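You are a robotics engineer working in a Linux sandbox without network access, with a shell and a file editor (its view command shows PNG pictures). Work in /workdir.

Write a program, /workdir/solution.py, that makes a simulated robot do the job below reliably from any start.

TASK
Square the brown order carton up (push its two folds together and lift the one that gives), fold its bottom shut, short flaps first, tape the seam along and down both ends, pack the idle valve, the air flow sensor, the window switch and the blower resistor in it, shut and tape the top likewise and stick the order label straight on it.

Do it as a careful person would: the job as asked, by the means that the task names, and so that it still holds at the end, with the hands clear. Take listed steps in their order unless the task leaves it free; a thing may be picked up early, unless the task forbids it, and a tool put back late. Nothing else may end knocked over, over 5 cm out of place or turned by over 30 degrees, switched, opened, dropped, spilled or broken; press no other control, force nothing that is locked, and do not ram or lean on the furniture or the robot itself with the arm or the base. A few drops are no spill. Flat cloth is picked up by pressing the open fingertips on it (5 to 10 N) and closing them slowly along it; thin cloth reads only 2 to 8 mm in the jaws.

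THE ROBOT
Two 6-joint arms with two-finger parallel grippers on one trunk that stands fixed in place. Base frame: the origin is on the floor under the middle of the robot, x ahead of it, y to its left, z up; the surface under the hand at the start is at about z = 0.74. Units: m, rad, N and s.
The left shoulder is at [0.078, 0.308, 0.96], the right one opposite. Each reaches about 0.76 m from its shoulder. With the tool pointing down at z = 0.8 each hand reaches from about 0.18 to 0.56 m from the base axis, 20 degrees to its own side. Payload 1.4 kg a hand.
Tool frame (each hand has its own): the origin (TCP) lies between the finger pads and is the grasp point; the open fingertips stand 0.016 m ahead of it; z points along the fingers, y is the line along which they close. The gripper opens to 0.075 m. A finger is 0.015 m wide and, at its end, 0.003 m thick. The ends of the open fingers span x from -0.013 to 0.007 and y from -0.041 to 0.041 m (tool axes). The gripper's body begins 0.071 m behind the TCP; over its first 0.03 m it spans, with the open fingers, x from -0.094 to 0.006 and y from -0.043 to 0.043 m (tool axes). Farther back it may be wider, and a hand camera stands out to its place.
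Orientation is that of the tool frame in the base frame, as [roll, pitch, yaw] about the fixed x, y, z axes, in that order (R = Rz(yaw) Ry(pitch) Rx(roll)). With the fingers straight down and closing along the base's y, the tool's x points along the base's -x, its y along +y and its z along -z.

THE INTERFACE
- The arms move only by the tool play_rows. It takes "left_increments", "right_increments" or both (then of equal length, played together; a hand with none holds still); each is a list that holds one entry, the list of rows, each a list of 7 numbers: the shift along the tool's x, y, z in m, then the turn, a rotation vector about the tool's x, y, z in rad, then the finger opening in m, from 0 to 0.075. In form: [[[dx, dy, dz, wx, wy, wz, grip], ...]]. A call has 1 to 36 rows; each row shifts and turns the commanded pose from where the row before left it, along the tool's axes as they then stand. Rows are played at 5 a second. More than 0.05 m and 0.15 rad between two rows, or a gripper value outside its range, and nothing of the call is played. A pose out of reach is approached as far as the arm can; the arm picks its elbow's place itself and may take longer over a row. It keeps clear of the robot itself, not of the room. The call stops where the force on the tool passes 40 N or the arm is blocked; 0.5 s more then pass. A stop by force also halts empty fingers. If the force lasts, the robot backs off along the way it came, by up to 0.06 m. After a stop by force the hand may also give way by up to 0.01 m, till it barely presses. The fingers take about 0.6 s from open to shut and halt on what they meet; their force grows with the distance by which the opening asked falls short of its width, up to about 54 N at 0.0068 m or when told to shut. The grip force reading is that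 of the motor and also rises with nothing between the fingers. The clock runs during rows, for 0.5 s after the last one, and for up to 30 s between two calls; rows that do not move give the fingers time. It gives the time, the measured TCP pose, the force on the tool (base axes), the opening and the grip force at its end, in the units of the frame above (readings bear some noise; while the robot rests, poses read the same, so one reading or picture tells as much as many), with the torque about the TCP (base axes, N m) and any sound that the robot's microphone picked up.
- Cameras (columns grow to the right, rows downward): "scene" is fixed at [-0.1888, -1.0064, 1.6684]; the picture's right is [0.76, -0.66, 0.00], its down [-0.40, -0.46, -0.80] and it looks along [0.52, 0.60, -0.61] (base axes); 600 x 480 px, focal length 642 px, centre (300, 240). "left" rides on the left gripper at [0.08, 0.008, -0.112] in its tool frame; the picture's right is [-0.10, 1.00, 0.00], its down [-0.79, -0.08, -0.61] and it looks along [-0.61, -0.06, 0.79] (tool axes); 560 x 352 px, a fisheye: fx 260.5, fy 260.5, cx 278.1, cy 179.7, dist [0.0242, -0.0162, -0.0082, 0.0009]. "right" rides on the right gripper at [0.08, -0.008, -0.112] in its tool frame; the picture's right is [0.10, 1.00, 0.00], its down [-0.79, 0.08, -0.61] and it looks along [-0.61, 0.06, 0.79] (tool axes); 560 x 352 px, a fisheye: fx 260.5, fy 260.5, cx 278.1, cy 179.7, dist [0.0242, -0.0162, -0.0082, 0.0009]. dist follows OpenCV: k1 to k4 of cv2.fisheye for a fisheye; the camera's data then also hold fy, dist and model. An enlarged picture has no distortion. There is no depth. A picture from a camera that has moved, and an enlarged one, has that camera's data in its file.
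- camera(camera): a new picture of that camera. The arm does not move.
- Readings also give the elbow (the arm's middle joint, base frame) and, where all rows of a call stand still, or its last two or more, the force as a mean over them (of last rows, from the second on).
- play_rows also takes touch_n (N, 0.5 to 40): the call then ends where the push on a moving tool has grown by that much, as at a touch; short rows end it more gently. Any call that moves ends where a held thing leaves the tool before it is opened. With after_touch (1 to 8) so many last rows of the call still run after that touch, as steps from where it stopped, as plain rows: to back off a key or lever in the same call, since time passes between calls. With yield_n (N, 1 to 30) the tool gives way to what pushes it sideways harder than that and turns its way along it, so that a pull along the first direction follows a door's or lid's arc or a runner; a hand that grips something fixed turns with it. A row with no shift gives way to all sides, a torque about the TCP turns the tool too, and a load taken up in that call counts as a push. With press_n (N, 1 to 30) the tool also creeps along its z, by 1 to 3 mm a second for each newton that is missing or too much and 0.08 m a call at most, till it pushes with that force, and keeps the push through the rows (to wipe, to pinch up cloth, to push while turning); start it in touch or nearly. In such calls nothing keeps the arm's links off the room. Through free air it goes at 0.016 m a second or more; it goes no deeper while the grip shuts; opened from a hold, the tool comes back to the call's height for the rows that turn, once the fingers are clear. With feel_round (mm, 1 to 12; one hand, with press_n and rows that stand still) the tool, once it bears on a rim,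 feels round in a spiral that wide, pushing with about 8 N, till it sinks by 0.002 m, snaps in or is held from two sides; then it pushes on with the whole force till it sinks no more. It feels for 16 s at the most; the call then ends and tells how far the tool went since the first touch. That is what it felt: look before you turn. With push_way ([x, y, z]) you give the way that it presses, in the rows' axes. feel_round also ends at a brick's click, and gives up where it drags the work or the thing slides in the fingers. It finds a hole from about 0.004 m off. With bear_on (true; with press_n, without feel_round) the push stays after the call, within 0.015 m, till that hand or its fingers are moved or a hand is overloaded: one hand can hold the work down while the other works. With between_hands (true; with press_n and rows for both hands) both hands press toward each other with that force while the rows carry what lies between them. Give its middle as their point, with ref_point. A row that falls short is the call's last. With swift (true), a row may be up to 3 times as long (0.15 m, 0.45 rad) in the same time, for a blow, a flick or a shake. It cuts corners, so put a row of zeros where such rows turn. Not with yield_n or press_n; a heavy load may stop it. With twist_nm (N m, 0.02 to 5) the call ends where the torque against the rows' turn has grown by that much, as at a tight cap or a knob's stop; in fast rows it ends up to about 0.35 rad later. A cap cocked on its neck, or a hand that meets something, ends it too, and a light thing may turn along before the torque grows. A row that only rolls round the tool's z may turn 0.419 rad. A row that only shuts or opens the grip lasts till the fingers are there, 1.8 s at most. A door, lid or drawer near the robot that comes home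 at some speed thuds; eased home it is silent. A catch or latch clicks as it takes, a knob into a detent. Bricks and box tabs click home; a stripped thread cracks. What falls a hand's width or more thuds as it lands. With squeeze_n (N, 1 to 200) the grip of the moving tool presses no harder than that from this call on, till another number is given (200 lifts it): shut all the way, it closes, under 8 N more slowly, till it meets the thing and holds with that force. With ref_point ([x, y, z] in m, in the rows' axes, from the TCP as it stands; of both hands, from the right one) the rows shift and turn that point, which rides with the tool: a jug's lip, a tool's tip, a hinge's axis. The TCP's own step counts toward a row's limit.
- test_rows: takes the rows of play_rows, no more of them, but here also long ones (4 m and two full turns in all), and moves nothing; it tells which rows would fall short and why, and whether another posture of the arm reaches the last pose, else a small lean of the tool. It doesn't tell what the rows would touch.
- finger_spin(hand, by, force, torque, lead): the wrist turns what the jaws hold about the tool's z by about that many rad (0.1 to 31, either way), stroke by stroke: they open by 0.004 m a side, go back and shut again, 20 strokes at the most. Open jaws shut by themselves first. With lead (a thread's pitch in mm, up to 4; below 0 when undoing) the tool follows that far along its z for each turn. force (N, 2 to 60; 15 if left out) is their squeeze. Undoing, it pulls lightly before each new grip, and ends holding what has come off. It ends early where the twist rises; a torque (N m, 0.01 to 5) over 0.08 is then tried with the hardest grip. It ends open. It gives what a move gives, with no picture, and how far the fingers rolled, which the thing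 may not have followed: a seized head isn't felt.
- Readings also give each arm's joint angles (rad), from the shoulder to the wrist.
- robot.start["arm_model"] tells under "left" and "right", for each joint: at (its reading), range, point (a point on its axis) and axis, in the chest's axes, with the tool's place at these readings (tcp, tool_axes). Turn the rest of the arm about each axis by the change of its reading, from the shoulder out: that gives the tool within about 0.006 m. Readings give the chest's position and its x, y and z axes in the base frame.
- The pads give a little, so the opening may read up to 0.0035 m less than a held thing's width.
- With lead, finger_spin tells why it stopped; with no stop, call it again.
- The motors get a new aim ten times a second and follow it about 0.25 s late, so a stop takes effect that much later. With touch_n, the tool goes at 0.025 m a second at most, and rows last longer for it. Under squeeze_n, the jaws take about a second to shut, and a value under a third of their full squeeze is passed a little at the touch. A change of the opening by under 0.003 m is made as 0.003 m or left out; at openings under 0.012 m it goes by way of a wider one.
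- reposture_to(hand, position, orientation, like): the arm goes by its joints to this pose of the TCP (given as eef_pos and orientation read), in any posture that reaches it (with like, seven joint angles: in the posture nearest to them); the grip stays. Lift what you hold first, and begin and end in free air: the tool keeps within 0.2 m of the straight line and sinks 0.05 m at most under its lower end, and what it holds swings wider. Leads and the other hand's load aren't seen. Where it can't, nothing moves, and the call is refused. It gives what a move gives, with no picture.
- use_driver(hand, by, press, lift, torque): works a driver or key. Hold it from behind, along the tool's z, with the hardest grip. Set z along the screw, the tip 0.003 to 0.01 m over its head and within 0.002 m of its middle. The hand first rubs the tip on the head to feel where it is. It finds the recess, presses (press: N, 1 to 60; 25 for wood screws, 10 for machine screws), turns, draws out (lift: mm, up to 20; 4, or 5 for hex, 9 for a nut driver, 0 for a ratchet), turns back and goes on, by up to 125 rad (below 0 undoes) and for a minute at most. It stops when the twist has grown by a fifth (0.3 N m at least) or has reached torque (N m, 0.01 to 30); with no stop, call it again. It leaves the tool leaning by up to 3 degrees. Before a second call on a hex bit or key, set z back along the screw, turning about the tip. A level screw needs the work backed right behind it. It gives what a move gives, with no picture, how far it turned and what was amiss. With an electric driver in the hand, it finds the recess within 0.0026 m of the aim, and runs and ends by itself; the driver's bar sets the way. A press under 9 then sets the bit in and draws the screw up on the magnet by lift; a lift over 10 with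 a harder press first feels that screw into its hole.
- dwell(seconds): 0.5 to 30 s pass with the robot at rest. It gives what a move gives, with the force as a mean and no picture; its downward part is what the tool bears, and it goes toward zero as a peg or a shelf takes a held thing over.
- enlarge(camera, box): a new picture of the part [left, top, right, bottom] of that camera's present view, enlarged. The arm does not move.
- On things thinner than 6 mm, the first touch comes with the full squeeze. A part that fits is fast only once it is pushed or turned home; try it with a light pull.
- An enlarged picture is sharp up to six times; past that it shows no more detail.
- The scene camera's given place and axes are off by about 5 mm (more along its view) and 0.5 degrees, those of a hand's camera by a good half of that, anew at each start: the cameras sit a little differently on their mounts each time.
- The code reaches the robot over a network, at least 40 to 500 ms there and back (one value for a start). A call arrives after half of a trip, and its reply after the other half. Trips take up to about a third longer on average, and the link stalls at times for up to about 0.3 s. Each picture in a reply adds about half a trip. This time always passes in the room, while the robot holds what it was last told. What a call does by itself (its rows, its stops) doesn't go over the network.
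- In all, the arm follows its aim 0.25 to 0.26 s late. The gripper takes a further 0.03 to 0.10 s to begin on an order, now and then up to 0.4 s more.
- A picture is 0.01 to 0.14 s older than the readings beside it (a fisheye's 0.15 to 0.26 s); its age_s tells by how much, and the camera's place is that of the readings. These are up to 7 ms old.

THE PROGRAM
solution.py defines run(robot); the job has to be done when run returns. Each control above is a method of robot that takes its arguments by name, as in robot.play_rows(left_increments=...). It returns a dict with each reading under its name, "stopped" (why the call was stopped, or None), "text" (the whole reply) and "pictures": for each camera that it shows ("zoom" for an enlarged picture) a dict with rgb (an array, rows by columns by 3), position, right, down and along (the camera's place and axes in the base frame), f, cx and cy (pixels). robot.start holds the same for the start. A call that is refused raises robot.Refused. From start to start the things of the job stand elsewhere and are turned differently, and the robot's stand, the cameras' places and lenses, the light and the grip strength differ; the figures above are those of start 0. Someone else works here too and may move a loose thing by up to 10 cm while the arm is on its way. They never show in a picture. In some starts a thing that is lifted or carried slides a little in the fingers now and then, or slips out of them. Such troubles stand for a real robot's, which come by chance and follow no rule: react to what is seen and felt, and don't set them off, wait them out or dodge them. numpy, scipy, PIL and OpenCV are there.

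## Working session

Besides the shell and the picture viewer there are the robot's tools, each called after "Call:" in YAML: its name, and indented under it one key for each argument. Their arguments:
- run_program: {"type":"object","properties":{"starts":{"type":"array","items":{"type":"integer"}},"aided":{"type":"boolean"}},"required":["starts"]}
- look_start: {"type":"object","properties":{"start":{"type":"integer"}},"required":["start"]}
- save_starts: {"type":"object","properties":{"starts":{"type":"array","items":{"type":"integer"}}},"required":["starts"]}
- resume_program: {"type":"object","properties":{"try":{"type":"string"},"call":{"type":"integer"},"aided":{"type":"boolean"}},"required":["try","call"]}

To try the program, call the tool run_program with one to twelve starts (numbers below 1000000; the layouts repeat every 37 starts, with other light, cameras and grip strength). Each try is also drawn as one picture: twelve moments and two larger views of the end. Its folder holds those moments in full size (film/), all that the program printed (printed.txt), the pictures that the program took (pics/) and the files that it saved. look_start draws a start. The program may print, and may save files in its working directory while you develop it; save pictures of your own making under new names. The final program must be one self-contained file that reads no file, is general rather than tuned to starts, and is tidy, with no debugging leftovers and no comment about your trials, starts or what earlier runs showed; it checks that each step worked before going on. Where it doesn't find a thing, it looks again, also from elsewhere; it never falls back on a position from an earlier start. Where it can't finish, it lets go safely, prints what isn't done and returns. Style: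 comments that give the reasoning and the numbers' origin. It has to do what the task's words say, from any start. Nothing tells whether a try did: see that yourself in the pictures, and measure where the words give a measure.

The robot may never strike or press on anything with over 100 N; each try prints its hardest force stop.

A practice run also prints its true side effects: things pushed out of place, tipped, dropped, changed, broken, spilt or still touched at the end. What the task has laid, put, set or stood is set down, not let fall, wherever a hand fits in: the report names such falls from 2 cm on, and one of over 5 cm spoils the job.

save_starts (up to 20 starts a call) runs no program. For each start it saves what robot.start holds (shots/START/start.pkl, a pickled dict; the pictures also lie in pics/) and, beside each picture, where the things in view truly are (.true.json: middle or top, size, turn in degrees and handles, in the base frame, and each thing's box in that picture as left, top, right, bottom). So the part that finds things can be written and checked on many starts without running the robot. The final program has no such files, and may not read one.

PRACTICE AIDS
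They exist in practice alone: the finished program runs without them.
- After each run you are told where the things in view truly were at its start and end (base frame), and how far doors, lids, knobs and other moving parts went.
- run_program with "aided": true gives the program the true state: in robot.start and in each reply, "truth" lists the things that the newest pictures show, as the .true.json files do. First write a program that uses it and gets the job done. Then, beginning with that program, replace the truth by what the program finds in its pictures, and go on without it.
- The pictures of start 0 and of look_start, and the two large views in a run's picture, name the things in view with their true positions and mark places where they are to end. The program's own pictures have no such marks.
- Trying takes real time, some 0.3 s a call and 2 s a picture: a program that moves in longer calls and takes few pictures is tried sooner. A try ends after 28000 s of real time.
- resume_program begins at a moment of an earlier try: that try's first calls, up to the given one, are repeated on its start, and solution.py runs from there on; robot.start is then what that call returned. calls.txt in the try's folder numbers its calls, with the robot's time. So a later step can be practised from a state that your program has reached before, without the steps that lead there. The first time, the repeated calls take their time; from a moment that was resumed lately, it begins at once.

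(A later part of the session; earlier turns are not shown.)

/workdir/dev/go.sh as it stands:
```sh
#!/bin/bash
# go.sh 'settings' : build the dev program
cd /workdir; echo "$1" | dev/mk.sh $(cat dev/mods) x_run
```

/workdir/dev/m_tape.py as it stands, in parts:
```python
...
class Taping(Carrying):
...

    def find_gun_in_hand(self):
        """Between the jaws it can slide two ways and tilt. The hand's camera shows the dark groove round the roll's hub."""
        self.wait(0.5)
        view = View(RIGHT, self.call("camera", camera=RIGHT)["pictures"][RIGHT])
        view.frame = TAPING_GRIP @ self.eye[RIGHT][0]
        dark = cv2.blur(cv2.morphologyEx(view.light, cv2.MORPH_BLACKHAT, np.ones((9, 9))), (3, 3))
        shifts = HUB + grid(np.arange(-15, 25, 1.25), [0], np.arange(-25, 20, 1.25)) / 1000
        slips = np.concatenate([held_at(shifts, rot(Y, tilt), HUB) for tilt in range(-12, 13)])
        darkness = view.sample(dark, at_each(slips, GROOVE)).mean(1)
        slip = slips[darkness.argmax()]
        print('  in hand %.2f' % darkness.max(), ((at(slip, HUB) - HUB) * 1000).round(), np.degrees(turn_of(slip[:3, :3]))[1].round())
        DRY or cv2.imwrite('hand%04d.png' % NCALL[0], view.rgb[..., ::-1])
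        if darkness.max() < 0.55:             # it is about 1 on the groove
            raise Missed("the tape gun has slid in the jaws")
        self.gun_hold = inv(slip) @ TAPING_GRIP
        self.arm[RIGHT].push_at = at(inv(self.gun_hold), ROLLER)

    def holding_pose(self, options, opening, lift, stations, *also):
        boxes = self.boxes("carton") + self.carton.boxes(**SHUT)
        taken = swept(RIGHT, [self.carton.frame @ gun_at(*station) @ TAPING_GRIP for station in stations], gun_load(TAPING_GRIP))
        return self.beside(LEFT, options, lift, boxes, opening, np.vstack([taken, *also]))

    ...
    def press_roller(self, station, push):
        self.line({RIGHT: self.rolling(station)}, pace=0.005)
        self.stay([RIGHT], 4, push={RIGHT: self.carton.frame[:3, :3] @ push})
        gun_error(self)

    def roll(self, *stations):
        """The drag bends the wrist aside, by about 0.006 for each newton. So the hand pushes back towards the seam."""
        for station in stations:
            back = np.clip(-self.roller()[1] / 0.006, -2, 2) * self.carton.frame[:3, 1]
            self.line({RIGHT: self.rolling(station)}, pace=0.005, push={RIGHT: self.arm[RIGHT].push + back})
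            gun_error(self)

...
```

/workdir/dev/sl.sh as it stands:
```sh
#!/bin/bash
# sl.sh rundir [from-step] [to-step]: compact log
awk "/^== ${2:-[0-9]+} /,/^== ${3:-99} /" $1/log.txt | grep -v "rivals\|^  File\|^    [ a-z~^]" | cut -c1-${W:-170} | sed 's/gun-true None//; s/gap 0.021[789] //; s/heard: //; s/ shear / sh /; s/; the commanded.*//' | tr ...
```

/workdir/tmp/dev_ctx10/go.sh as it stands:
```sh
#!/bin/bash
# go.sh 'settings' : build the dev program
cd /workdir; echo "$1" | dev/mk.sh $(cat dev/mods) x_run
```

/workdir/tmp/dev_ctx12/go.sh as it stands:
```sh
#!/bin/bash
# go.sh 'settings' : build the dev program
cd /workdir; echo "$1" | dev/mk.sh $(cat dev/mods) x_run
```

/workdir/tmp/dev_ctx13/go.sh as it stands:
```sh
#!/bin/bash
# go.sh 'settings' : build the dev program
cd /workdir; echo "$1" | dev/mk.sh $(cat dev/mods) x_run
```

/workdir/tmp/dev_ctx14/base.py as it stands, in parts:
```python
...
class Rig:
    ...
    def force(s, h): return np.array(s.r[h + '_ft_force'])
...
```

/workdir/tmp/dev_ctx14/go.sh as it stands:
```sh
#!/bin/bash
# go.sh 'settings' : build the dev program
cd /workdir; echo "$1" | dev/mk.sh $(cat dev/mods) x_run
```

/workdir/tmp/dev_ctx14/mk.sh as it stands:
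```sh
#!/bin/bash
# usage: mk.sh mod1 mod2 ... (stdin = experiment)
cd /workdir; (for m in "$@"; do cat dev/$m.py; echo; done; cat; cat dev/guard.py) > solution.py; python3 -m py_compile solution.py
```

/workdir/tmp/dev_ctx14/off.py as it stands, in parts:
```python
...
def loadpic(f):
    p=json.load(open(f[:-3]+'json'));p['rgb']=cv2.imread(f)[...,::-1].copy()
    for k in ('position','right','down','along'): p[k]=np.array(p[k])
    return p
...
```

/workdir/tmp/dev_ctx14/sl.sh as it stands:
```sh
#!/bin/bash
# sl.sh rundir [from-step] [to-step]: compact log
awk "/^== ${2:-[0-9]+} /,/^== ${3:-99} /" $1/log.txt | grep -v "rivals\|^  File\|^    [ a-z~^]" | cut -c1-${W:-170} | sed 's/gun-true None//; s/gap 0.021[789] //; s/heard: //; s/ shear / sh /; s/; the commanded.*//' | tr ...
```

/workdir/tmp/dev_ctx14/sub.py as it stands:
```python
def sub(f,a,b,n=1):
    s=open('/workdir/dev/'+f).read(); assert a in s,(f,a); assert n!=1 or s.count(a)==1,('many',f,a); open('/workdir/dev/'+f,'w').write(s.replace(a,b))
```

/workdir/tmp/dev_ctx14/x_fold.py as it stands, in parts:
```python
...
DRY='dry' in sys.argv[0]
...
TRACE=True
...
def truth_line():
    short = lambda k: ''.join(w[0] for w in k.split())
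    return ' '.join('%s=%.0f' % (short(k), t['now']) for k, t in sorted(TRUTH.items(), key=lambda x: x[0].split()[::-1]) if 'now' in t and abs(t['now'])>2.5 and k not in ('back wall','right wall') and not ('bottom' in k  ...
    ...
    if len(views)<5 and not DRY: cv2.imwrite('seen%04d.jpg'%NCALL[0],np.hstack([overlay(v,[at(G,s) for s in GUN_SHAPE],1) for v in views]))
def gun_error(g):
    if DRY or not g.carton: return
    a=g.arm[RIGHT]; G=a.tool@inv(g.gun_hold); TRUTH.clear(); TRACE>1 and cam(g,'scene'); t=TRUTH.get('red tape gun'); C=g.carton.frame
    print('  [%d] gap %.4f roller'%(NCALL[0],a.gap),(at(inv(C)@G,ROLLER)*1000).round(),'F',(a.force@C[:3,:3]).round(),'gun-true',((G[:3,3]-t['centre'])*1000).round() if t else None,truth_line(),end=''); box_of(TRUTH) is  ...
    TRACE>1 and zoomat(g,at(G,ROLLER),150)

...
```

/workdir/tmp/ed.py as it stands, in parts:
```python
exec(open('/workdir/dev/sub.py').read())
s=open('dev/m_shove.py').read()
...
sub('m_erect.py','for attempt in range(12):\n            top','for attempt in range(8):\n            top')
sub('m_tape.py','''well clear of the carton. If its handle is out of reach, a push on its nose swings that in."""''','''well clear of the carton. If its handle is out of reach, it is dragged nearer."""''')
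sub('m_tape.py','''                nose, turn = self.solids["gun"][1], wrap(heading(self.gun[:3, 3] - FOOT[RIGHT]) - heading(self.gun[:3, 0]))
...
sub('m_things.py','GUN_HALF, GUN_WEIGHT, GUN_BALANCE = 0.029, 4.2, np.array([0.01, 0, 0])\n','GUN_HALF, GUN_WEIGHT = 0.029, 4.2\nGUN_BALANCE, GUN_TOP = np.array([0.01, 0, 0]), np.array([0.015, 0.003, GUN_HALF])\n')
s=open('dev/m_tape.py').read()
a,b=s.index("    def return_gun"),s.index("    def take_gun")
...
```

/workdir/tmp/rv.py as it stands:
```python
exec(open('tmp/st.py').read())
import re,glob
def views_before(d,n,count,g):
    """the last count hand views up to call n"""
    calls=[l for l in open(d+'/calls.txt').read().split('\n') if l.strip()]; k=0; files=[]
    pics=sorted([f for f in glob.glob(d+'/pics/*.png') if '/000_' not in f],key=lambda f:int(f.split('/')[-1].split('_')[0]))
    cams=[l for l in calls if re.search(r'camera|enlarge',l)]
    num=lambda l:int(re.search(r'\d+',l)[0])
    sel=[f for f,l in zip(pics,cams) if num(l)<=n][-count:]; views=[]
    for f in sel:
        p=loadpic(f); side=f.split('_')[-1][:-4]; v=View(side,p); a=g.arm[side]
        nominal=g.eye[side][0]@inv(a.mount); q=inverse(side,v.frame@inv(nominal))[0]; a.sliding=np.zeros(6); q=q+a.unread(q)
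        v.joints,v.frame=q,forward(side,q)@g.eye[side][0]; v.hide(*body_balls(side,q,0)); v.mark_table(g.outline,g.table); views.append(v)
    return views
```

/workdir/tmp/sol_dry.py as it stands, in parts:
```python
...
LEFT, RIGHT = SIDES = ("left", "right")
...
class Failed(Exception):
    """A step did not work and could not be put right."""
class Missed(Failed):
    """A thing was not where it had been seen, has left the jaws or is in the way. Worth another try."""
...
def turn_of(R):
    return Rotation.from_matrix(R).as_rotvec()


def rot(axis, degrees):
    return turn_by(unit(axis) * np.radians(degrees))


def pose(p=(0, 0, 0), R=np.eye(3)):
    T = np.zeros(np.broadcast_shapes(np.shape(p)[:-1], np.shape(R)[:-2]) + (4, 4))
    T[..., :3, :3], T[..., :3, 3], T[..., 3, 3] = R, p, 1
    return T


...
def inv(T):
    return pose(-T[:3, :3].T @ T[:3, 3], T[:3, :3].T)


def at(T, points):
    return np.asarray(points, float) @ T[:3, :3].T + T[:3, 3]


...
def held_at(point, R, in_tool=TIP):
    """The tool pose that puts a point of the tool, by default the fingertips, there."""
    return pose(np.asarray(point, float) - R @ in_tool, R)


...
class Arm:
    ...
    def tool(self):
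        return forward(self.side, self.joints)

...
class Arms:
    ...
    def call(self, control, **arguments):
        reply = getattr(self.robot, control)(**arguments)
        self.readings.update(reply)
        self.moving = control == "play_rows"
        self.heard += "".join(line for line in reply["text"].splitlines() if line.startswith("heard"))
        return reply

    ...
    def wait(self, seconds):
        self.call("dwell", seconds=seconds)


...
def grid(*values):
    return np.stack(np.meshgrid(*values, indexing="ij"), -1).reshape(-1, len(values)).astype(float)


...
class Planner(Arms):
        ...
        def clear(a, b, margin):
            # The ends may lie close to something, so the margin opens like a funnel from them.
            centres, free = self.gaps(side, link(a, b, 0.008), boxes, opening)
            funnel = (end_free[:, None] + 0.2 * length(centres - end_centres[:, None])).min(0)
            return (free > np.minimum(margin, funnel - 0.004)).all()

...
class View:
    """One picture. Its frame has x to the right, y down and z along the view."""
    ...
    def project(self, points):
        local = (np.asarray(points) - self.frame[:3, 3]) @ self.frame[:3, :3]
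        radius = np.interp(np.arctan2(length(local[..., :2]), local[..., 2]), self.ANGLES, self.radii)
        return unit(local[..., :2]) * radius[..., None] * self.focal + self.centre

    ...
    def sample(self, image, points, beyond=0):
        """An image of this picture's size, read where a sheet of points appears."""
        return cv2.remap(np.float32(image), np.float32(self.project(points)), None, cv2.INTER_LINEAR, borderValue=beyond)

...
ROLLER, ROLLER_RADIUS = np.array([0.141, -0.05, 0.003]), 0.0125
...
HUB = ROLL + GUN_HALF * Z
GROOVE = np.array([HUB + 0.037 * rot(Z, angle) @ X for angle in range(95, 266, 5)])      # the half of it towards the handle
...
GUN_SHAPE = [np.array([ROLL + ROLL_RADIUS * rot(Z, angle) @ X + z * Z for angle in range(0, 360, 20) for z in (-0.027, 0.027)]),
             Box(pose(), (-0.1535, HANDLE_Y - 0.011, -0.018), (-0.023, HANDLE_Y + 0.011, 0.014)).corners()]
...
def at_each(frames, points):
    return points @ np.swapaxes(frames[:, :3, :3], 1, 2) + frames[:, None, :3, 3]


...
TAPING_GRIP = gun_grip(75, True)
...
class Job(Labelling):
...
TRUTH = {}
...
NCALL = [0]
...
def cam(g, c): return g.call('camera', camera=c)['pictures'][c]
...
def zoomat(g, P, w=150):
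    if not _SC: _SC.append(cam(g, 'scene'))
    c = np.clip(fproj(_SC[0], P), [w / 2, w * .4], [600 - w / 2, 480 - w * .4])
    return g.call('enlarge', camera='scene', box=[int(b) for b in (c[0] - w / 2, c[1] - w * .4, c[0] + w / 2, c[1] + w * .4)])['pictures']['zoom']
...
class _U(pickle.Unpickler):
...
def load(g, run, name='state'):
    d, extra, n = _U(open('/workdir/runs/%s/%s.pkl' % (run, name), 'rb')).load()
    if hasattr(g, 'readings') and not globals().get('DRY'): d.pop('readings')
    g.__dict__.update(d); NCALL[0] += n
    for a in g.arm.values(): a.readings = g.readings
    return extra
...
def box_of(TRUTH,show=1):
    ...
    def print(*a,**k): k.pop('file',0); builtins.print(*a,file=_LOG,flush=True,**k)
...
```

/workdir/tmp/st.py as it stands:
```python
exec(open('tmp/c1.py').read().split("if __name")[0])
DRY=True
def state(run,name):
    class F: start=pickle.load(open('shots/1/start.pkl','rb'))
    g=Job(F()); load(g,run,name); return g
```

```bash
cd /workdir; for s in 50 83; do grep -E "roller|rip|snap" runs/082_start$s/log.txt | sed 's/gun-true.*//; s/gap 0.02..//; s/heard://' | tr '\n' '|' | sed 's/roller//g; s/>>//g; s/\.//g; s/  */ /g' | cut -c1-700; echo; done
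cat > tmp/g5.py <<'EOF'
exec(open('tmp/rv.py').read())
import builtins
d='runs/088_start66'; g=state(d[5:],'ready0')
p=loadpic(sorted(glob.glob(d+'/pics/*right.png'))[-1])
I=[]
for f in sorted(glob.glob('runs/092_start66/hand*.png'))+sorted(glob.glob(d+'/hand*.png'))[1:7]:
    p['rgb']=cv2.imread(f)[...,::-1]; v=View(RIGHT,p); v.frame=TAPING_GRIP@g.eye[RIGHT][0]
    dark=cv2.blur(cv2.morphologyEx(v.light,cv2.MORPH_BLACKHAT,np.ones((9,9))),(3,3)); o=[]
    for r in (.036,.037,.038,.039):
        G=np.array([HUB + r * rot(Z, angle) @ X for angle in range(95, 266, 5)])
        shifts = HUB + grid(np.arange(-15, 25, 1.25), [0], np.arange(-25, 20, 1.25)) / 1000
        slips = np.concatenate([held_at(shifts, rot(Y, tilt), HUB) for tilt in range(-12, 13)])
        dk = v.sample(dark, at_each(slips, G)).mean(1); slip=slips[dk.argmax()]
        o.append('%.2f %s %.0f'%(dk.max(),((at(slip, HUB) - HUB) * 1000).round(), np.degrees(turn_of(slip[:3, :3]))[1]))
        if r==.037: S=slip
    builtins.print(f[-8:-4],' | '.join(o))
    im=cv2.resize(v.rgb[:230,100:460,::-1],None,fx=2,fy=2)
    pr=lambda P:np.int32((2*(v.project(P)-(100,0))).round())
    for c in pr(at(S,GROOVE)): cv2.circle(im,tuple(c),1,(0,255,0),-1)
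    for T,col in ((S,(0,255,0)),(pose(),(0,255,255))):
        for a,b in ((1,5),(3,7),(5,7)): cv2.polylines(im,[pr(at(T,np.linspace(GUN_SHAPE[1][a],GUN_SHAPE[1][b],9)))],False,col)
    I.append(im)
cv2.imwrite('tmp/a.png',np.hstack(I[:2]))
EOF
python3 tmp/g5.py
```

```text
 [165] [ 480 -211 -123] F [-0 -0 -7] | [187] [ 413 -131 -126] F [ 0 -0 -7] | [200] rip| [200] [131 3 -32] F [13 2 -1] | [201] rip| [201] [130 1 -8] F [13 3 -2] | [205] [111 -1 16] F [5 3 4] | [206] [44 -2 15] F [4 4 5] | [211] snap| [211] [-21 -2 15] F [3 2 4] | [212] [-73 -0 15] F [2 2 5] | [213] [-131 -2 -1] F [2 1 1] | [217] [-102 -18 2] F [-3 3 -4] | [218] rip| [218] [-97 -17 -5] F [-0 -0 1] | [218] [-97 -17 -5] F [-0 -0 1] | [219] [-91 -10 -2] F [-2 0 -5] | [220] [-88 -3 -0] F [-2 0 -6] | [221] [-89 -4 -15] F [-1 -0 -8] | [222] [-87 0 -13] F [-1 0 -7] | [223] [-85 6 -14] F [-2 -0 -8] | [225] snap| [252] [ 346 -109 -122] F [-1 0 -6] | [265] rip| [265] [133 0 -35] F [15 3 -1] | [266] rip|

 [182] [ 440 -254 -127] F [ 0 -0 -7] | [200] [ 395 -235 -124] F [ 0 0 -6] | [212] rip| [212] [132 1 -34] F [11 2 -2] | [213] rip| [213] [131 -3 -14] F [11 2 -3] | [217] rip| [217] [107 -5 9] F [5 3 3] | [218] rip, rip| [218] [40 -5 9] F [4 3 2] | [223] rip, rip| [223] [-26 0 11] F [4 4 4] | [224] rip, rip| [224] [-79 3 11] F [2 3 4] | [225] rip, rip, rip| [225] [-135 -2 -4] F [ 1 -1 1] | [229] [-131 1 -6] F [-7 5 -4] | [230] rip| [230] [-131 2 -19] F [-6 -1 1] | [233] rip| [233] [-131 4 -37] F [-6 -2 0] | [234] rip| [234] [-129 4 -35] F [-6 1 -7] | [235] snap| [235] [-129 6 -36] F [-9 -2 -4] | [526] [ 405 -184 -39] F [ 1 -1 -7] | [538] rip| [538] [132 2 -35] F [11 2 -4] | [539] rip| [539] [1

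0219 1.00 [4. 0. 0.] -10 | 1.05 [ 5.  0. -6.] 7 | 1.08 [ 6.  0. -8.] 6 | 0.99 [ 8.  0. -9.] 5
0302 1.09 [ 3.  0. -2.] 10 | 1.05 [ 4.  0. -2.] 8 | 0.94 [ 5.  0. -4.] 6 | 0.82 [ 6.  0. -4.] 4
0212 1.08 [ 5.  0. -5.] 12 | 1.01 [ 6.  0. -6.] 11 | 0.90 [ 8.  0. -6.] 9 | 0.82 [ 9.  0. -8.] 8
0216 1.06 [ 5.  0. -5.] 12 | 1.00 [ 6.  0. -6.] 12 | 0.90 [ 8.  0. -8.] 10 | 0.81 [ 9.  0. -8.] 8
0287 1.08 [ 1.  0. -1.] -6 | 1.13 [ 3.  0. -5.] 4 | 1.09 [ 4.  0. -6.] 4 | 0.96 [ 5.  0. -8.] 3
0294 1.09 [1. 0. 0.] -8 | 1.13 [ 3.  0. -6.] 8 | 1.10 [ 4.  0. -8.] 7 | 0.95 [ 5.  0. -8.] 3
0366 1.07 [ 1.  0. -5.] -3 | 1.12 [ 3.  0. -8.] 1 | 1.05 [ 4.  0. -9.] 1 | 0.91 [  4.   0. -15.] 12
0373 1.08 [ 1.  0. -5.] -4 | 1.13 [ 3.  0. -8.] 1 | 1.07 [  4.   0. -10.] 3 | 0.92 [  5.   0. -11.] 4
```

View /workdir/tmp/a.png

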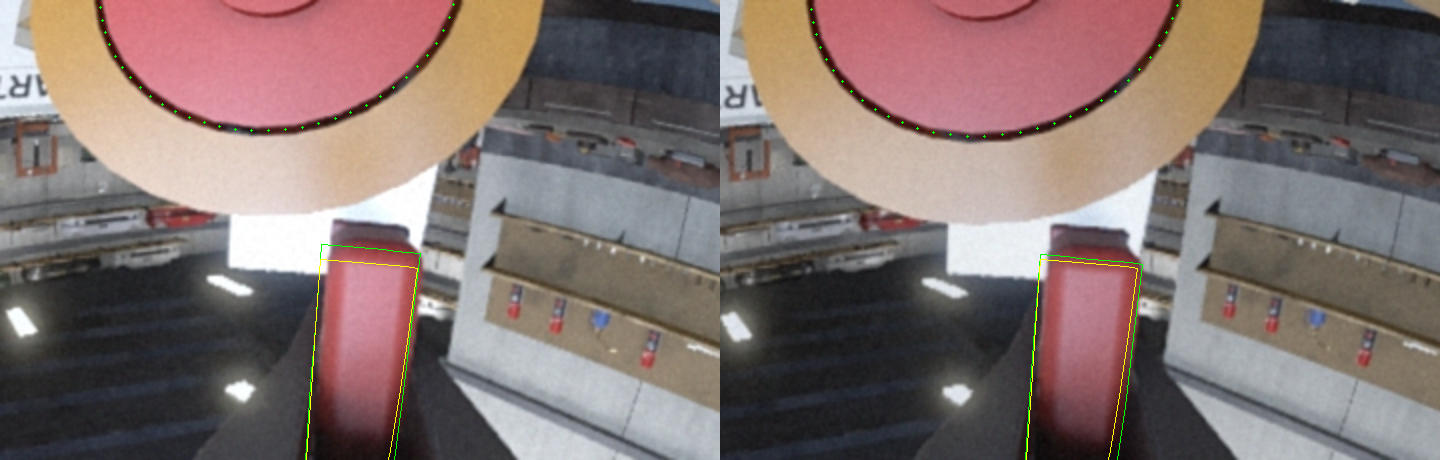

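```bash
cd /workdir; cat > tmp/g5.py <<'EOF'
exec(open('tmp/rv.py').read())
import builtins
d='runs/088_start66'; g=state(d[5:],'ready0')
p=loadpic(sorted(glob.glob(d+'/pics/*right.png'))[-1])
for f in sorted(glob.glob('runs/092_start66/hand*.png'))+sorted(glob.glob(d+'/hand*.png'))[1:]:
    p['rgb']=cv2.imread(f)[...,::-1]; v=View(RIGHT,p); v.frame=TAPING_GRIP@g.eye[RIGHT][0]
    dark=cv2.GaussianBlur(cv2.morphologyEx(v.light,cv2.MORPH_BLACKHAT,np.ones((9,9))),(0,0),1.5); o=[]
    S=grid(np.arange(-15, 25, .5), [0], np.arange(-25, 20, .5)) / 1000
    dk=v.sample(dark,GROOVE+S[:,None]).mean(1); s=S[dk.argmax()]*1000
    if dk.max()<.4: continue
    m=lambda x:at(held_at(HUB+x[:3]*.001,rot(Y,x[3]),HUB),GROOVE)
    r=minimize(lambda x:-v.sample(dark,m(x)[None]).mean(),np.r_[s,0],method='Nelder-Mead',options=dict(initial_simplex=np.r_[s,0]+np.vstack([np.zeros(4),np.diag([1,1,2,5])])))
    builtins.print(f[-8:-4],'%.2f'%dk.max(),s,'%.2f'%-r.fun,r.x.round(1))
EOF
python3 tmp/g5.py
```

```text
0219 0.87 [ 5.5  0.  -4. ] 0.88 [ 5.4 -0.2 -3.9  1.9]
0302 0.85 [ 4.   0.  -0.5] 0.90 [ 4.1  0.4 -1.6  1.8]
0212 0.83 [ 7.   0.  -1.5] 0.89 [ 6.6  0.4 -5.7  6.9]
0216 0.82 [ 7.  0. -2.] 0.85 [ 6.9  0.4 -2.8 -0.1]
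0287 0.92 [ 2.5  0.  -4. ] 0.93 [ 2.6 -0.  -4.6  2.4]
0294 0.91 [ 2.5  0.  -4. ] 0.93 [ 2.7  0.  -4.9  2.8]
0366 0.91 [ 2.5  0.  -7. ] 0.91 [ 2.4 -0.1 -7.6  1.6]
0373 0.90 [ 2.5  0.  -7.5] 0.90 [ 2.6 -0.1 -7.6  2.1]
0444 0.82 [ 3.5  0.  -6.5] 0.91 [ 3.4  0.7 -8.2  0.7]
0450 0.85 [ 4.  0. -9.] 0.87 [ 3.9  0.1 -9.5  2.7]
0610 0.77 [ 7.  0. -5.] 0.86 [ 7.1  0.7 -7.5  2.2]
0617 0.81 [ 7.5  0.  -5. ] 0.86 [ 7.3  0.4 -8.4  5.3]
0677 0.87 [  2.   0. -16.] 0.88 [  1.8   0.2 -17.3   1.1]
0684 0.84 [  2.   0. -17.] 0.86 [  2.2   0.1 -17.7   3.2]
0751 0.69 [9. 0. 8.] 0.84 [9.1 1.3 3.  1.9]
0758 0.77 [9.5 0.  6. ] 0.84 [9.3 0.8 1.7 4.5]
0856 0.84 [ 4.   0.  -2.5] 0.91 [ 3.9  0.6 -6.   5.9]
0862 0.85 [ 4.5  0.  -3. ] 0.88 [ 4.3  0.4 -4.3  0.4]
```

```bash
cd /workdir; python3 - <<'EOF'
import json,glob
for f in glob.glob('shots/1/pics/*scene*.true.json')+glob.glob('shots/1/*scene*.true.json'):
    d=json.load(open(f)); d=d if isinstance(d,list) else d.get('things',d)
    for t in d:
        if 'gun' in t['name'] or 'tape' in t['name']: print(t)
EOF
cat tmp/dry_all.txt | cut -c1-200; ls runs/092_start66/film
```

```text
00_335s.png
01_374s.png
02_394s.png
03_438s.png
04_463s.png
05_522s.png
06_551s.png
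07_614s.png
08_647s.png
09_718s.png
10_758s.png
11_798s.png
```

```bash
cd /workdir; ls shots/1 shots/1/pics; python3 - <<'EOF'
import json,glob
for f in glob.glob('/workdir/shots/[012]/pics/*.true.json'):
    s=open(f).read(); d=json.loads(s)
    for t in (d if isinstance(d,list) else [x for v in d.values() if isinstance(v,list) for x in v]):
        if isinstance(t,dict) and 'gun' in t.get('name',''): print(t)
EOF
ps aux | grep dry_bg | head -3
```

```text
shots/1:
pics
start.pkl

shots/1/pics:
000_left.json
000_left.png
000_left.true.json
000_right.json
000_right.png
000_right.true.json
000_scene.json
000_scene.png
000_scene.true.json
agent    17403  0.0  0.0   7696  3196 ?        S    17:07   0:00 timeout 1700 python3 tmp/dry_bg.py all
```

View /workdir/runs/092_start66/film/10_758s.png

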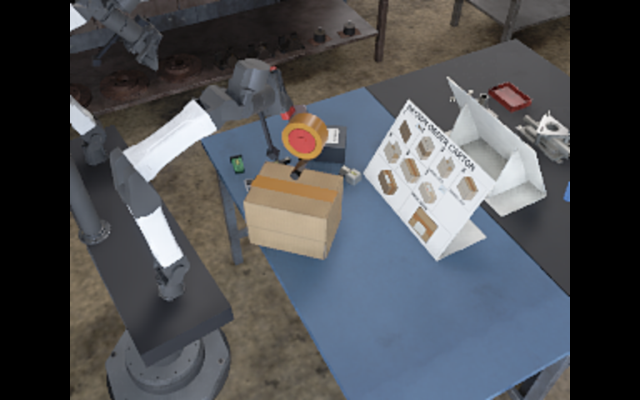

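```bash
cd /workdir; f=$(grep -l "tape gun" shots/*/pics/*.true.json | head -1); echo $f; python3 - "$f" <<'EOF'
import json,sys
s=open(sys.argv[1]).read(); i=s.index('tape gun'); print(' '.join(s[i-30:i+900].split()))
EOF
grep -h "gun-true \[" runs/0[5-8]*/log.txt | tail -3 | cut -c1-250
```

```text
shots/24/pics/000_left.true.json
206, 38, 236]}, {"name": "red tape gun", "centre": [0.474, -0.599, 0.761], "size": [0.307, 0.125, 0.058], "yaw": -2.0, "tilt": 0, "foot_top_z": [0.732, 0.79], "handles": [[0.38, -0.613, 0.761]], "box": [-14, 192, -4, 230]}]}
  [246] gap 0.0218 roller [-133.    5.  -25.] F [-6.  0.  0.] gun-true [ 3. -1. -6.] rbf=92 lw=88  box [ 0.484 -0.154  0.87 ] yaw -42.1 z [-0. -0. -1.]
  [249] gap 0.0218 roller [-131.    7.  -25.] F [-7.  0. -6.] gun-true [ 5. -1. -5.] rbf=92 lw=88  box [ 0.483 -0.154  0.87 ] yaw -42.2 z [-0. -0. -1.]
  [252] gap 0.0218 roller [-132.    7.  -24.] F [-8. -2. -6.] gun-true [ 6. -1. -6.] rbf=92 lw=88  box [ 0.483 -0.154  0.87 ] yaw -42.2 z [-0. -0. -1.]
```

```bash
cd /workdir && python3 - <<'EOF'
exec(open('/workdir/dev/sub.py').read())
s=open('dev/x_fold.py').read()
a=s.index("def gun_error"); b=s.index("NAMES=")
s=s[:a]+'''def gun_error(g,pic=0):
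    if DRY or not g.carton: return
    a=g.arm[RIGHT]; G=a.tool@inv(g.gun_hold); TRUTH.clear(); (TRACE>1 or pic and 'truth' in g.readings) and cam(g,'scene'); t=TRUTH.get('red tape gun'); C=g.carton.frame; B=box_of(TRUTH,0); e=''
    if t and B is not None and t.get('handles'):
        y=B[:3,1]*np.sign(B[:3,1]@C[:3,1]); c,h=[(np.array(p)-B[:3,3])@y*1000 for p in (t['centre'],t['handles'][0])]; e='TRUE h%.0f c%.0f r%.0f'%(h,c,c+1.5*(c-h))
    print('  [%d] gap %.4f roller'%(NCALL[0],a.gap),(at(inv(C)@G,ROLLER)*1000).round(),'F',(a.force@C[:3,:3]).round(),e,*[x for x in truth_line().split() if x[0] in 'fb' and 30<int(x.split('=')[1])<89])
    TRACE>1 and zoomat(g,at(G,ROLLER),150)

'''+s[b:]
open('dev/x_fold.py','w').write(s)
s=open('dev/m_tape.py').read()
a=s.index("    def find_gun_in_hand"); b=s.index("    def holding_pose")
s=s[:a]+'''    def find_gun_in_hand(self):
        """It may have slid between the jaws. The hand's camera shows the dark groove round the roll's hub."""
        self.wait(0.5)
        view = View(RIGHT, self.call("camera", camera=RIGHT)["pictures"][RIGHT])
        view.frame = TAPING_GRIP @ self.eye[RIGHT][0]
        dark = cv2.GaussianBlur(cv2.morphologyEx(view.light, cv2.MORPH_BLACKHAT, np.ones((9, 9))), (0, 0), 1.5)
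        slips = grid(range(-15, 25), np.arange(-1.5, 2, 0.5), range(-22, 16)) / 1000
        darkness = view.sample(dark, GROOVE + slips[:, None]).mean(1)
        print('  in hand %.2f' % darkness.max(), slips[darkness.argmax()] * 1000)
        DRY or cv2.imwrite('hand%04d.png' % NCALL[0], view.rgb[..., ::-1])
        if darkness.max() < 0.5:              # it is about 0.85 on the groove
            raise Missed("the tape gun has slid in the jaws")
        self.gun_hold = pose(-slips[darkness.argmax()]) @ TAPING_GRIP
        self.arm[RIGHT].push_at = at(inv(self.gun_hold), ROLLER)

'''+s[b:]
open('dev/m_tape.py','w').write(s)
sub('m_tape.py','''@ push})
        gun_error(self)''','''@ push})
        gun_error(self, 1)''')
sub('m_tape.py','''+ back})
            gun_error(self)''','''+ back})
            gun_error(self, 1)''')
EOF
cat > tmp/abort.py <<'EOF'
def FIX(g):
    f=Job.let_go; h=Job.hold_flaps; n=[0]
    def lg(self): f(self); Job.let_go=f; raise Failed('abort')
    def hf(self):
        n[0]+=1
        if n[0]>1: raise Failed('second strip')
        h(self)
    Job.let_go=lg; Job.hold_flaps=hf
EOF
dev/go.sh "RESUME=('088_start66','ready0'); FIRST=5; LAST=6
$(cat tmp/abort.py)"
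```

```text
(no output)
```

Call:
resume_program:
  try: "088_start66"
  call: 188
  aided: true

```text
start 66: the program crashed; ended at 655 s after 87 calls; force stops 0; side effects: none; picture: runs/093_start66/film.png
truly, at the start (base frame, m): brown order carton middle [0.499, -0.179, 0.734], turned -76.0 degrees; idle valve middle [0.757, -0.128, 0.75], turned 103.0 degrees; brown order carton inside top [0.456, -0.189, 0.821], turned -76.0 degrees; air flow sensor middle [0.597, 0.058, 0.745], turned 2.0 degrees; window switch middle [0.475, 0.014, 0.748], turned -21.0 degrees; blower resistor middle [0.468, 0.131, 0.747], turned -107.0 degrees; order label middle [0.759, 0.041, 0.808], turned -128.0 degrees; brown order carton left bottom flap middle [0.404, -0.165, 0.741], turned to 0.0 degrees (shut 90.0, open 0.0); brown order carton front bottom flap middle [0.408, -0.201, 0.734], turned to 0.0 degrees (shut 90.0, open 0.0); brown order carton left wall middle [0.491, -0.144, 0.741], turned to 2.0 degrees (shut 90.0, open 0.0); brown order carton back bottom flap middle [0.448, -0.366, 0.744], turned to 0.0 degrees (shut 90.0, open 0.0); brown order carton left top flap middle [0.578, -0.123, 0.741], turned to 0.0 degrees (shut 90.0, open 0.0); brown order carton back wall middle [0.539, -0.344, 0.744], turned to 178.0 degrees (shut 90.0, open 0.0); brown order carton front top flap middle [0.59, -0.157, 0.734], turned to 0.0 degrees (shut 90.0, open 0.0); brown order carton back top flap middle [0.63, -0.322, 0.744], turned to 0.0 degrees (shut 90.0, open 0.0)
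truly, at the end (base frame, m): brown order carton middle [0.419, -0.275, 0.869], turned -49.0 degrees; idle valve middle [0.757, -0.128, 0.75], turned 103.0 degrees; brown order carton inside top [0.485, -0.218, 0.913], turned -49.0 degrees; air flow sensor middle [0.597, 0.058, 0.745], turned 2.0 degrees; window switch middle [0.475, 0.014, 0.748], turned -21.0 degrees; blower resistor middle [0.468, 0.131, 0.747], turned -107.0 degrees; order label middle [0.759, 0.041, 0.808], turned -128.0 degrees; brown order carton front bottom flap middle [0.452, -0.246, 0.919], turned to 90.2 degrees (shut 90.0, open 0.0); brown order carton right bottom flap middle [0.538, -0.278, 0.914], turned to 92.5 degrees (shut 90.0, open 0.0); brown order carton left bottom flap middle [0.434, -0.16, 0.916], turned to 90.0 degrees (shut 90.0, open 0.0); brown order carton back bottom flap middle [0.52, -0.192, 0.919], turned to 90.3 degrees (shut 90.0, open 0.0); brown order carton right wall middle [0.566, -0.312, 0.869], turned to 88.8 degrees (shut 90.0, open 0.0); brown order carton front top flap middle [0.419, -0.274, 0.775], turned to 0.6 degrees (shut 90.0, open 0.0); brown order carton left wall middle [0.406, -0.127, 0.869], turned to 88.8 degrees (shut 90.0, open 0.0)
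truly, parts that move: brown order carton left bottom flap turns from 90 (shut) to 0 (open) degrees: 0 at the start, 0 to 90 on the way, 90 at the end; brown order carton front bottom flap turns from 90 (shut) to 0 (open) degrees: 0 at the start, 0 to 90.3 on the way, 90.2 at the end; brown order carton left wall turns from 90 (shut) to 0 (open) degrees: 2 at the start, 2 to 88.8 on the way, 88.8 at the end; brown order carton back bottom flap turns from 90 (shut) to 0 (open) degrees: 0 at the start, 0 to 90.3 on the way, 90.3 at the end; brown order carton left top flap turns from 90 (shut) to 0 (open) degrees: 0 at the start, -0.1 to 0 on the way, -0.1 at the end; brown order carton back wall turns from 90 (shut) to 0 (open) degrees: 178 at the start, 91.2 to 178 on the way, 91.2 at the end; brown order carton front top flap turns from 90 (shut) to 0 (open) degrees: 0 at the start, 0 to 7.6 on the way, 0.6 at the end; brown order carton back top flap turns from 90 (shut) to 0 (open) degrees: 0 at the start, 0 to 3.7 on the way, 2.1 at the end
DONE 6
Traceback (most recent call last):
  File "solution.py", line 2687, in run
    g.let_go(); DRY or box_true(g)
    ~~~~~~~~^^
  File "solution.py", line 2693, in lg
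    def lg(self): f(self); Job.let_go=f; raise Failed('abort')
                                         ^^^^^^^^^^^^^^^^^^^^^
<run_path>.Failed: abort
```

```bash
cd /workdir; dev/sl.sh runs/093_start66 | cut -c1-4000;  cat tmp/dry_all.txt | cut -c1-200
```

```text
== 5 taping the bottom [188] t=477| work cost 3.6|workplace right[3.47] [(63, 55, -23)]| gun [194] match 0.99 [0.476 -0.662 0.75 ] 21 [-31 -23 -11] -2.6|SAVED ready0 after call 194 t=486|beside left[0.39 1064.56] [(50, -1, 1)]|hold_flaps right[0] [(42, 59, 7)]| r across err [1 -1 -14] [0 -0 14]| l hold err [5 -8 5] [1 -2 20]| l alone err [5 -8 5] [1 0 21]| seen [207] t=517 match 0.951 [0.482 -0.24 0.857] yaw -54.1 sh 0.0 moved [-5 -2] | true rbf=92 ftf=8 lw=89 [0 -20 -12] -4.2| handle 0.63 1073.1375| [215] roller [422 -127 -125] F [-0 1 -6] | in hand 0.86 [6 0 -3]| >> [225] rip| [226] roller [129 -1 -43] F [11 3 -2] TRUE h-5 c-3 r1| >> [227] rip, rip| [228] gap 0.0220 roller [126 -1 -18] F [11 3 -3] TRUE h-7 c-4 r-1| >> [232] rip| [233] roller [112 -2 10] F [3 1 5] TRUE h-6 c-3 r1| >> [234] rip, rip| [235] roller [47 -4 11] F [3 2 4] TRUE h-5 c-4 r-1|beside left[1.44 1025.11] [(51, -56, 12)]| >> [240] rip, rip| [241] roller [-17 0 13] F [3 2 4] TRUE h-3 c-0 r4| >> [242] rip, rip, rip| [243] roller [-68 -0 13] F [2 3 4] TRUE h-1 c2 r5| >> [244] rip, rip| [245] roller [-106 -1 14] F [2 -0 5] TRUE h1 c3 r6| >> [249] rip| [250] roller [-126 -7 -13] F [-8 3 -5] TRUE h2 c3 r4| >> [251] rip| [252] roller [-125 -4 -25] F [-6 -1 1] TRUE h4 c5 r8| [252] roller [-125 -4 -25] F [-6 -1 1] | [253] roller [-124 0 -25] F [-6 -1 -6] | >> [254] snap| [254] roller [-124 2 -25] F [-8 -2 -6] | r down 0.0217 err [-2 2 6] [-0 2 -2]| seen [269] t=637 match 0.982 [0.478 -0.238 0.857] yaw -50.5 sh 0.0 moved [-2 -3] | true rbf=92 lw=89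 [-8 -19 -12] -0.9|SAVED s6 after call 269 t=637|
0: DRAG2:6, SHOVE13, SHOVE13, DRAG1:6, DRAG1:6, lay_reR 7.7, lay_reL 3.9 => ok (sim 1304 cpu 84)
1: DRAG2:6, SHOVE13, SHOVE13, MISSED(left arm cannot reach in worker>one>let_go) => ok (sim 1398 cpu 62)
2: SHOVE13 => ok (sim 1306 cpu 82)
3: SHOVE13, SHOVE13, workplR 5.3, workplR 4.9, DRAG1:6, workplR 4.9, workplR 4.9, workplR 4.9, SHOVE13, lay_reL 5.3 => ok (sim 1294 cpu 82)
```

```bash
cd /workdir; dev/go.sh ''
```

```text
(no output)
```

Call:
run_program:
  starts: [100,101,102,103,104,105,106,107,108,109,110,111]
  aided: true

```text
start 100: the program ran to its end; ended at 854 s after 397 calls; force stops 0; side effects: wj window switch was dropped, not set down; window switch was let fall 7 cm into its place; picture: runs/094_start100/film.png
truly, at the start (base frame, m): brown order carton middle [0.433, -0.041, 0.749], turned -86.0 degrees; idle valve middle [0.429, 0.129, 0.765], turned -114.0 degrees; brown order carton inside top [0.389, -0.044, 0.836], turned -86.0 degrees; air flow sensor middle [0.278, 0.159, 0.76], turned 81.0 degrees; window switch middle [0.252, 0.27, 0.763], turned -64.0 degrees; blower resistor middle [0.431, 0.297, 0.762], turned 0.0 degrees; order label middle [0.568, 0.213, 0.822], turned -86.0 degrees; brown order carton left bottom flap middle [0.341, -0.011, 0.756], turned to 0.0 degrees (shut 90.0, open 0.0); brown order carton front bottom flap middle [0.339, -0.047, 0.749], turned to 0.0 degrees (shut 90.0, open 0.0); brown order carton left wall middle [0.431, -0.006, 0.756], turned to 2.0 degrees (shut 90.0, open 0.0); brown order carton back bottom flap middle [0.35, -0.216, 0.759], turned to 0.0 degrees (shut 90.0, open 0.0); brown order carton right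 bottom flap middle [0.356, -0.251, 0.752], turned to -0.0 degrees (shut 90.0, open 0.0); brown order carton back wall middle [0.444, -0.21, 0.759], turned to 178.0 degrees (shut 90.0, open 0.0); label feeder middle [0.594, 0.215, 0.785], turned -86.0 degrees; brown order carton left top flap middle [0.521, 0.0, 0.756], turned to 0.0 degrees (shut 90.0, open 0.0); brown order carton right wall middle [0.446, -0.246, 0.752], turned to 2.0 degrees (shut 90.0, open 0.0)
truly, at the end (base frame, m): brown order carton middle [0.614, -0.151, 0.799], turned -44.0 degrees; idle valve middle [0.429, 0.129, 0.765], turned -114.0 degrees; air flow sensor middle [0.278, 0.159, 0.76], turned 81.0 degrees; window switch middle [0.536, -0.126, 0.77], turned 129.0 degrees; blower resistor middle [0.431, 0.297, 0.762], turned 0.0 degrees; order label middle [0.568, 0.213, 0.822], turned -86.0 degrees; brown order carton back top flap middle [0.494, -0.277, 0.893], turned to -1.0 degrees (shut 90.0, open 0.0); red tape gun middle [0.452, -0.605, 0.776], turned 19.0 degrees; brown order carton back wall middle [0.495, -0.277, 0.799], turned to 91.0 degrees (shut 90.0, open 0.0)
truly, parts that move: brown order carton left bottom flap turns from 90 (shut) to 0 (open) degrees: 0 at the start, 0 to 120.4 on the way, 89.8 at the end; brown order carton front bottom flap turns from 90 (shut) to 0 (open) degrees: 0 at the start, -3.3 to 90.4 on the way, 90 at the end; brown order carton left wall turns from 90 (shut) to 0 (open) degrees: 2 at the start, 2 to 135 on the way, 89 at the end; brown order carton back bottom flap turns from 90 (shut) to 0 (open) degrees: 0 at the start, -19.1 to 90.3 on the way, 90 at the end; brown order carton right bottom flap turns from 90 (shut) to 0 (open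) degrees: -0 at the start, -1.3 to 158.2 on the way, 89.8 at the end; brown order carton back wall turns from 90 (shut) to 0 (open) degrees: 178 at the start, 45 to 178 on the way, 91 at the end; brown order carton left top flap turns from 90 (shut) to 0 (open) degrees: 0 at the start, -41.8 to 12.5 on the way, -20 at the end; brown order carton right wall turns from 90 (shut) to 0 (open) degrees: 2 at the start, 2 to 135 on the way, 89 at the end
FAILED step 7 the carton does not stand as it should

start 101: the program ran to its end; ended at 1861 s after 836 calls; force stops 0; side effects: none; picture: runs/094_start101/film.png
truly, at the start (base frame, m): brown order carton middle [0.388, 0.017, 0.74], turned -74.0 degrees; idle valve middle [0.5, 0.39, 0.757], turned -130.0 degrees; brown order carton inside top [0.345, 0.005, 0.827], turned -74.0 degrees; air flow sensor middle [0.36, 0.38, 0.752], turned 38.0 degrees; window switch middle [0.505, 0.233, 0.754], turned 109.0 degrees; blower resistor middle [0.677, 0.101, 0.754], turned -153.0 degrees; order label middle [0.629, 0.211, 0.814], turned -85.0 degrees; brown order carton right bottom flap middle [0.359, -0.205, 0.743], turned to -0.0 degrees (shut 90.0, open 0.0); brown order carton back bottom flap middle [0.346, -0.172, 0.75], turned to 0.0 degrees (shut 90.0, open 0.0); brown order carton right wall middle [0.446, -0.18, 0.743], turned to 2.0 degrees (shut 90.0, open 0.0); brown order carton left wall middle [0.378, 0.051, 0.747], turned to 2.0 degrees (shut 90.0, open 0.0); brown order carton left bottom flap middle [0.291, 0.025, 0.747], turned to 0.0 degrees (shut 90.0, open 0.0); brown order carton back wall middle [0.436, -0.146, 0.75], turned to 178.0 degrees (shut 90.0, open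 0.0); red tape gun middle [0.664, -0.5, 0.768], turned 11.0 degrees; brown order carton left top flap middle [0.464, 0.076, 0.747], turned to 0.0 degrees (shut 90.0, open 0.0); brown order carton front bottom flap middle [0.298, -0.009, 0.74], turned to 0.0 degrees (shut 90.0, open 0.0)
truly, at the end (base frame, m): brown order carton middle [0.551, -0.134, 0.791], turned -56.0 degrees; order label middle [0.451, -0.206, 0.844], turned -145.0 degrees; brown order carton back top flap middle [0.443, -0.208, 0.841], turned to 90.2 degrees (shut 90.0, open 0.0); brown order carton back wall middle [0.408, -0.232, 0.791], turned to 90.4 degrees (shut 90.0, open 0.0); brown order carton right top flap middle [0.523, -0.248, 0.837], turned to 90.7 degrees (shut 90.0, open 0.0)
truly, parts that move: brown order carton right bottom flap turns from 90 (shut) to 0 (open) degrees: -0 at the start, -0.2 to 154.3 on the way, 89.7 at the end; brown order carton back bottom flap turns from 90 (shut) to 0 (open) degrees: 0 at the start, -25 to 90.3 on the way, 90 at the end; brown order carton right wall turns from 90 (shut) to 0 (open) degrees: 2 at the start, 2 to 93.9 on the way, 89.6 at the end; brown order carton left wall turns from 90 (shut) to 0 (open) degrees: 2 at the start, 2 to 135 on the way, 89.6 at the end; brown order carton left bottom flap turns from 90 (shut) to 0 (open) degrees: 0 at the start, 0 to 123.5 on the way, 89.7 at the end; brown order carton back wall turns from 90 (shut) to 0 (open) degrees: 178 at the start, 45 to 178 on the way, 90.4 at the end; brown order carton left top flap turns from 90 (shut) to 0 (open) degrees: 0 at the start, 0 to 121.2 on the way, 89.9 at the end; brown order carton front bottom flap turns from 90 (shut) to 0 (open) degrees: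 0 at the start, -6.4 to 90.3 on the way, 90 at the end
DONE 13

start 102: the program ran to its end; ended at 1054 s after 444 calls; force stops 0; side effects: none; picture: runs/094_start102/film.png
truly, at the start (base frame, m): brown order carton middle [0.461, -0.226, 0.749], turned -93.0 degrees; idle valve middle [0.557, -0.022, 0.765], turned -55.0 degrees; brown order carton inside top [0.417, -0.224, 0.835], turned -93.0 degrees; air flow sensor middle [0.529, 0.106, 0.76], turned -31.0 degrees; window switch middle [0.437, 0.024, 0.762], turned -122.0 degrees; blower resistor middle [0.697, 0.144, 0.762], turned 141.0 degrees; order label middle [0.729, -0.006, 0.822], turned -108.0 degrees; brown order carton left bottom flap middle [0.374, -0.186, 0.756], turned to 0.0 degrees (shut 90.0, open 0.0); brown order carton front bottom flap middle [0.368, -0.221, 0.749], turned to 0.0 degrees (shut 90.0, open 0.0); brown order carton left wall middle [0.463, -0.191, 0.756], turned to 2.0 degrees (shut 90.0, open 0.0); brown order carton back bottom flap middle [0.358, -0.391, 0.758], turned to 0.0 degrees (shut 90.0, open 0.0); brown order carton back wall middle [0.452, -0.396, 0.758], turned to 178.0 degrees (shut 90.0, open 0.0); brown order carton left top flap middle [0.553, -0.196, 0.756], turned to 0.0 degrees (shut 90.0, open 0.0); brown order carton front top flap middle [0.555, -0.232, 0.749], turned to 0.0 degrees (shut 90.0, open 0.0); brown order carton back top flap middle [0.546, -0.401, 0.758], turned to 0.0 degrees (shut 90.0, open 0.0)
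truly, at the end (base frame, m): brown order carton middle [0.53, -0.253, 0.922], turned -95.0 degrees; idle valve middle [0.557, -0.022, 0.765], turned -55.0 degrees; air flow sensor middle [0.529, 0.106, 0.76], turned -31.0 degrees; window switch middle [0.437, 0.024, 0.762], turned -122.0 degrees; blower resistor middle [0.697, 0.144, 0.762], turned 141.0 degrees; order label middle [0.729, -0.006, 0.822], turned -108.0 degrees; brown order carton front top flap middle [0.437, -0.244, 0.921], turned to 1.6 degrees (shut 90.0, open 0.0); brown order carton right top flap middle [0.429, -0.367, 0.836], turned to 0.0 degrees (shut 90.0, open 0.0); brown order carton right wall middle [0.519, -0.376, 0.835], turned to 89.0 degrees (shut 90.0, open 0.0); brown order carton right bottom flap middle [0.569, -0.337, 0.835], turned to 89.9 degrees (shut 90.0, open 0.0); brown order carton front bottom flap middle [0.58, -0.258, 0.879], turned to 90.1 degrees (shut 90.0, open 0.0)
truly, parts that move: brown order carton left bottom flap turns from 90 (shut) to 0 (open) degrees: 0 at the start, 0 to 120.2 on the way, 89.9 at the end; brown order carton front bottom flap turns from 90 (shut) to 0 (open) degrees: 0 at the start, -3.5 to 90.3 on the way, 90.1 at the end; brown order carton left wall turns from 90 (shut) to 0 (open) degrees: 2 at the start, 2 to 135 on the way, 89 at the end; brown order carton back bottom flap turns from 90 (shut) to 0 (open) degrees: 0 at the start, -7.6 to 90.3 on the way, 90.1 at the end; brown order carton back wall turns from 90 (shut) to 0 (open) degrees: 178 at the start, 45 to 178 on the way, 91 at the end; brown order carton left top flap turns from 90 (shut) to 0 (open) degrees: 0 at the start, 0 to 0 on the way, -0 at the end; brown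 order carton front top flap turns from 90 (shut) to 0 (open) degrees: 0 at the start, -1.8 to 8.6 on the way, 1.6 at the end; brown order carton back top flap turns from 90 (shut) to 0 (open) degrees: 0 at the start, -2.6 to 4.2 on the way, 1.2 at the end
FAILED step 7 the carton cannot be brought within reach

start 103: the program ran to its end; ended at 1386 s after 539 calls; force stops 0; side effects: none; picture: runs/094_start103/film.png
truly, at the start (base frame, m): brown order carton middle [0.499, -0.179, 0.738], turned -76.0 degrees; idle valve middle [0.757, -0.128, 0.754], turned 103.0 degrees; brown order carton inside top [0.456, -0.189, 0.825], turned -76.0 degrees; air flow sensor middle [0.597, 0.058, 0.749], turned 2.0 degrees; window switch middle [0.475, 0.014, 0.752], turned -21.0 degrees; blower resistor middle [0.468, 0.131, 0.751], turned -107.0 degrees; order label middle [0.759, 0.041, 0.811], turned -128.0 degrees; brown order carton left bottom flap middle [0.404, -0.165, 0.745], turned to 0.0 degrees (shut 90.0, open 0.0); brown order carton front bottom flap middle [0.408, -0.201, 0.738], turned to 0.0 degrees (shut 90.0, open 0.0); brown order carton left wall middle [0.491, -0.144, 0.745], turned to 2.0 degrees (shut 90.0, open 0.0); brown order carton back bottom flap middle [0.448, -0.366, 0.748], turned to 0.0 degrees (shut 90.0, open 0.0); brown order carton back wall middle [0.539, -0.344, 0.748], turned to 178.0 degrees (shut 90.0, open 0.0); brown order carton left top flap middle [0.578, -0.123, 0.745], turned to 0.0 degrees (shut 90.0, open 0.0); brown order carton front top flap middle [0.59, -0.157, 0.738], turned to 0.0 degrees (shut 90.0, open 0.0); brown order carton back top flap middle [0.63, -0.322, 0.748],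 turned to 0.0 degrees (shut 90.0, open 0.0)
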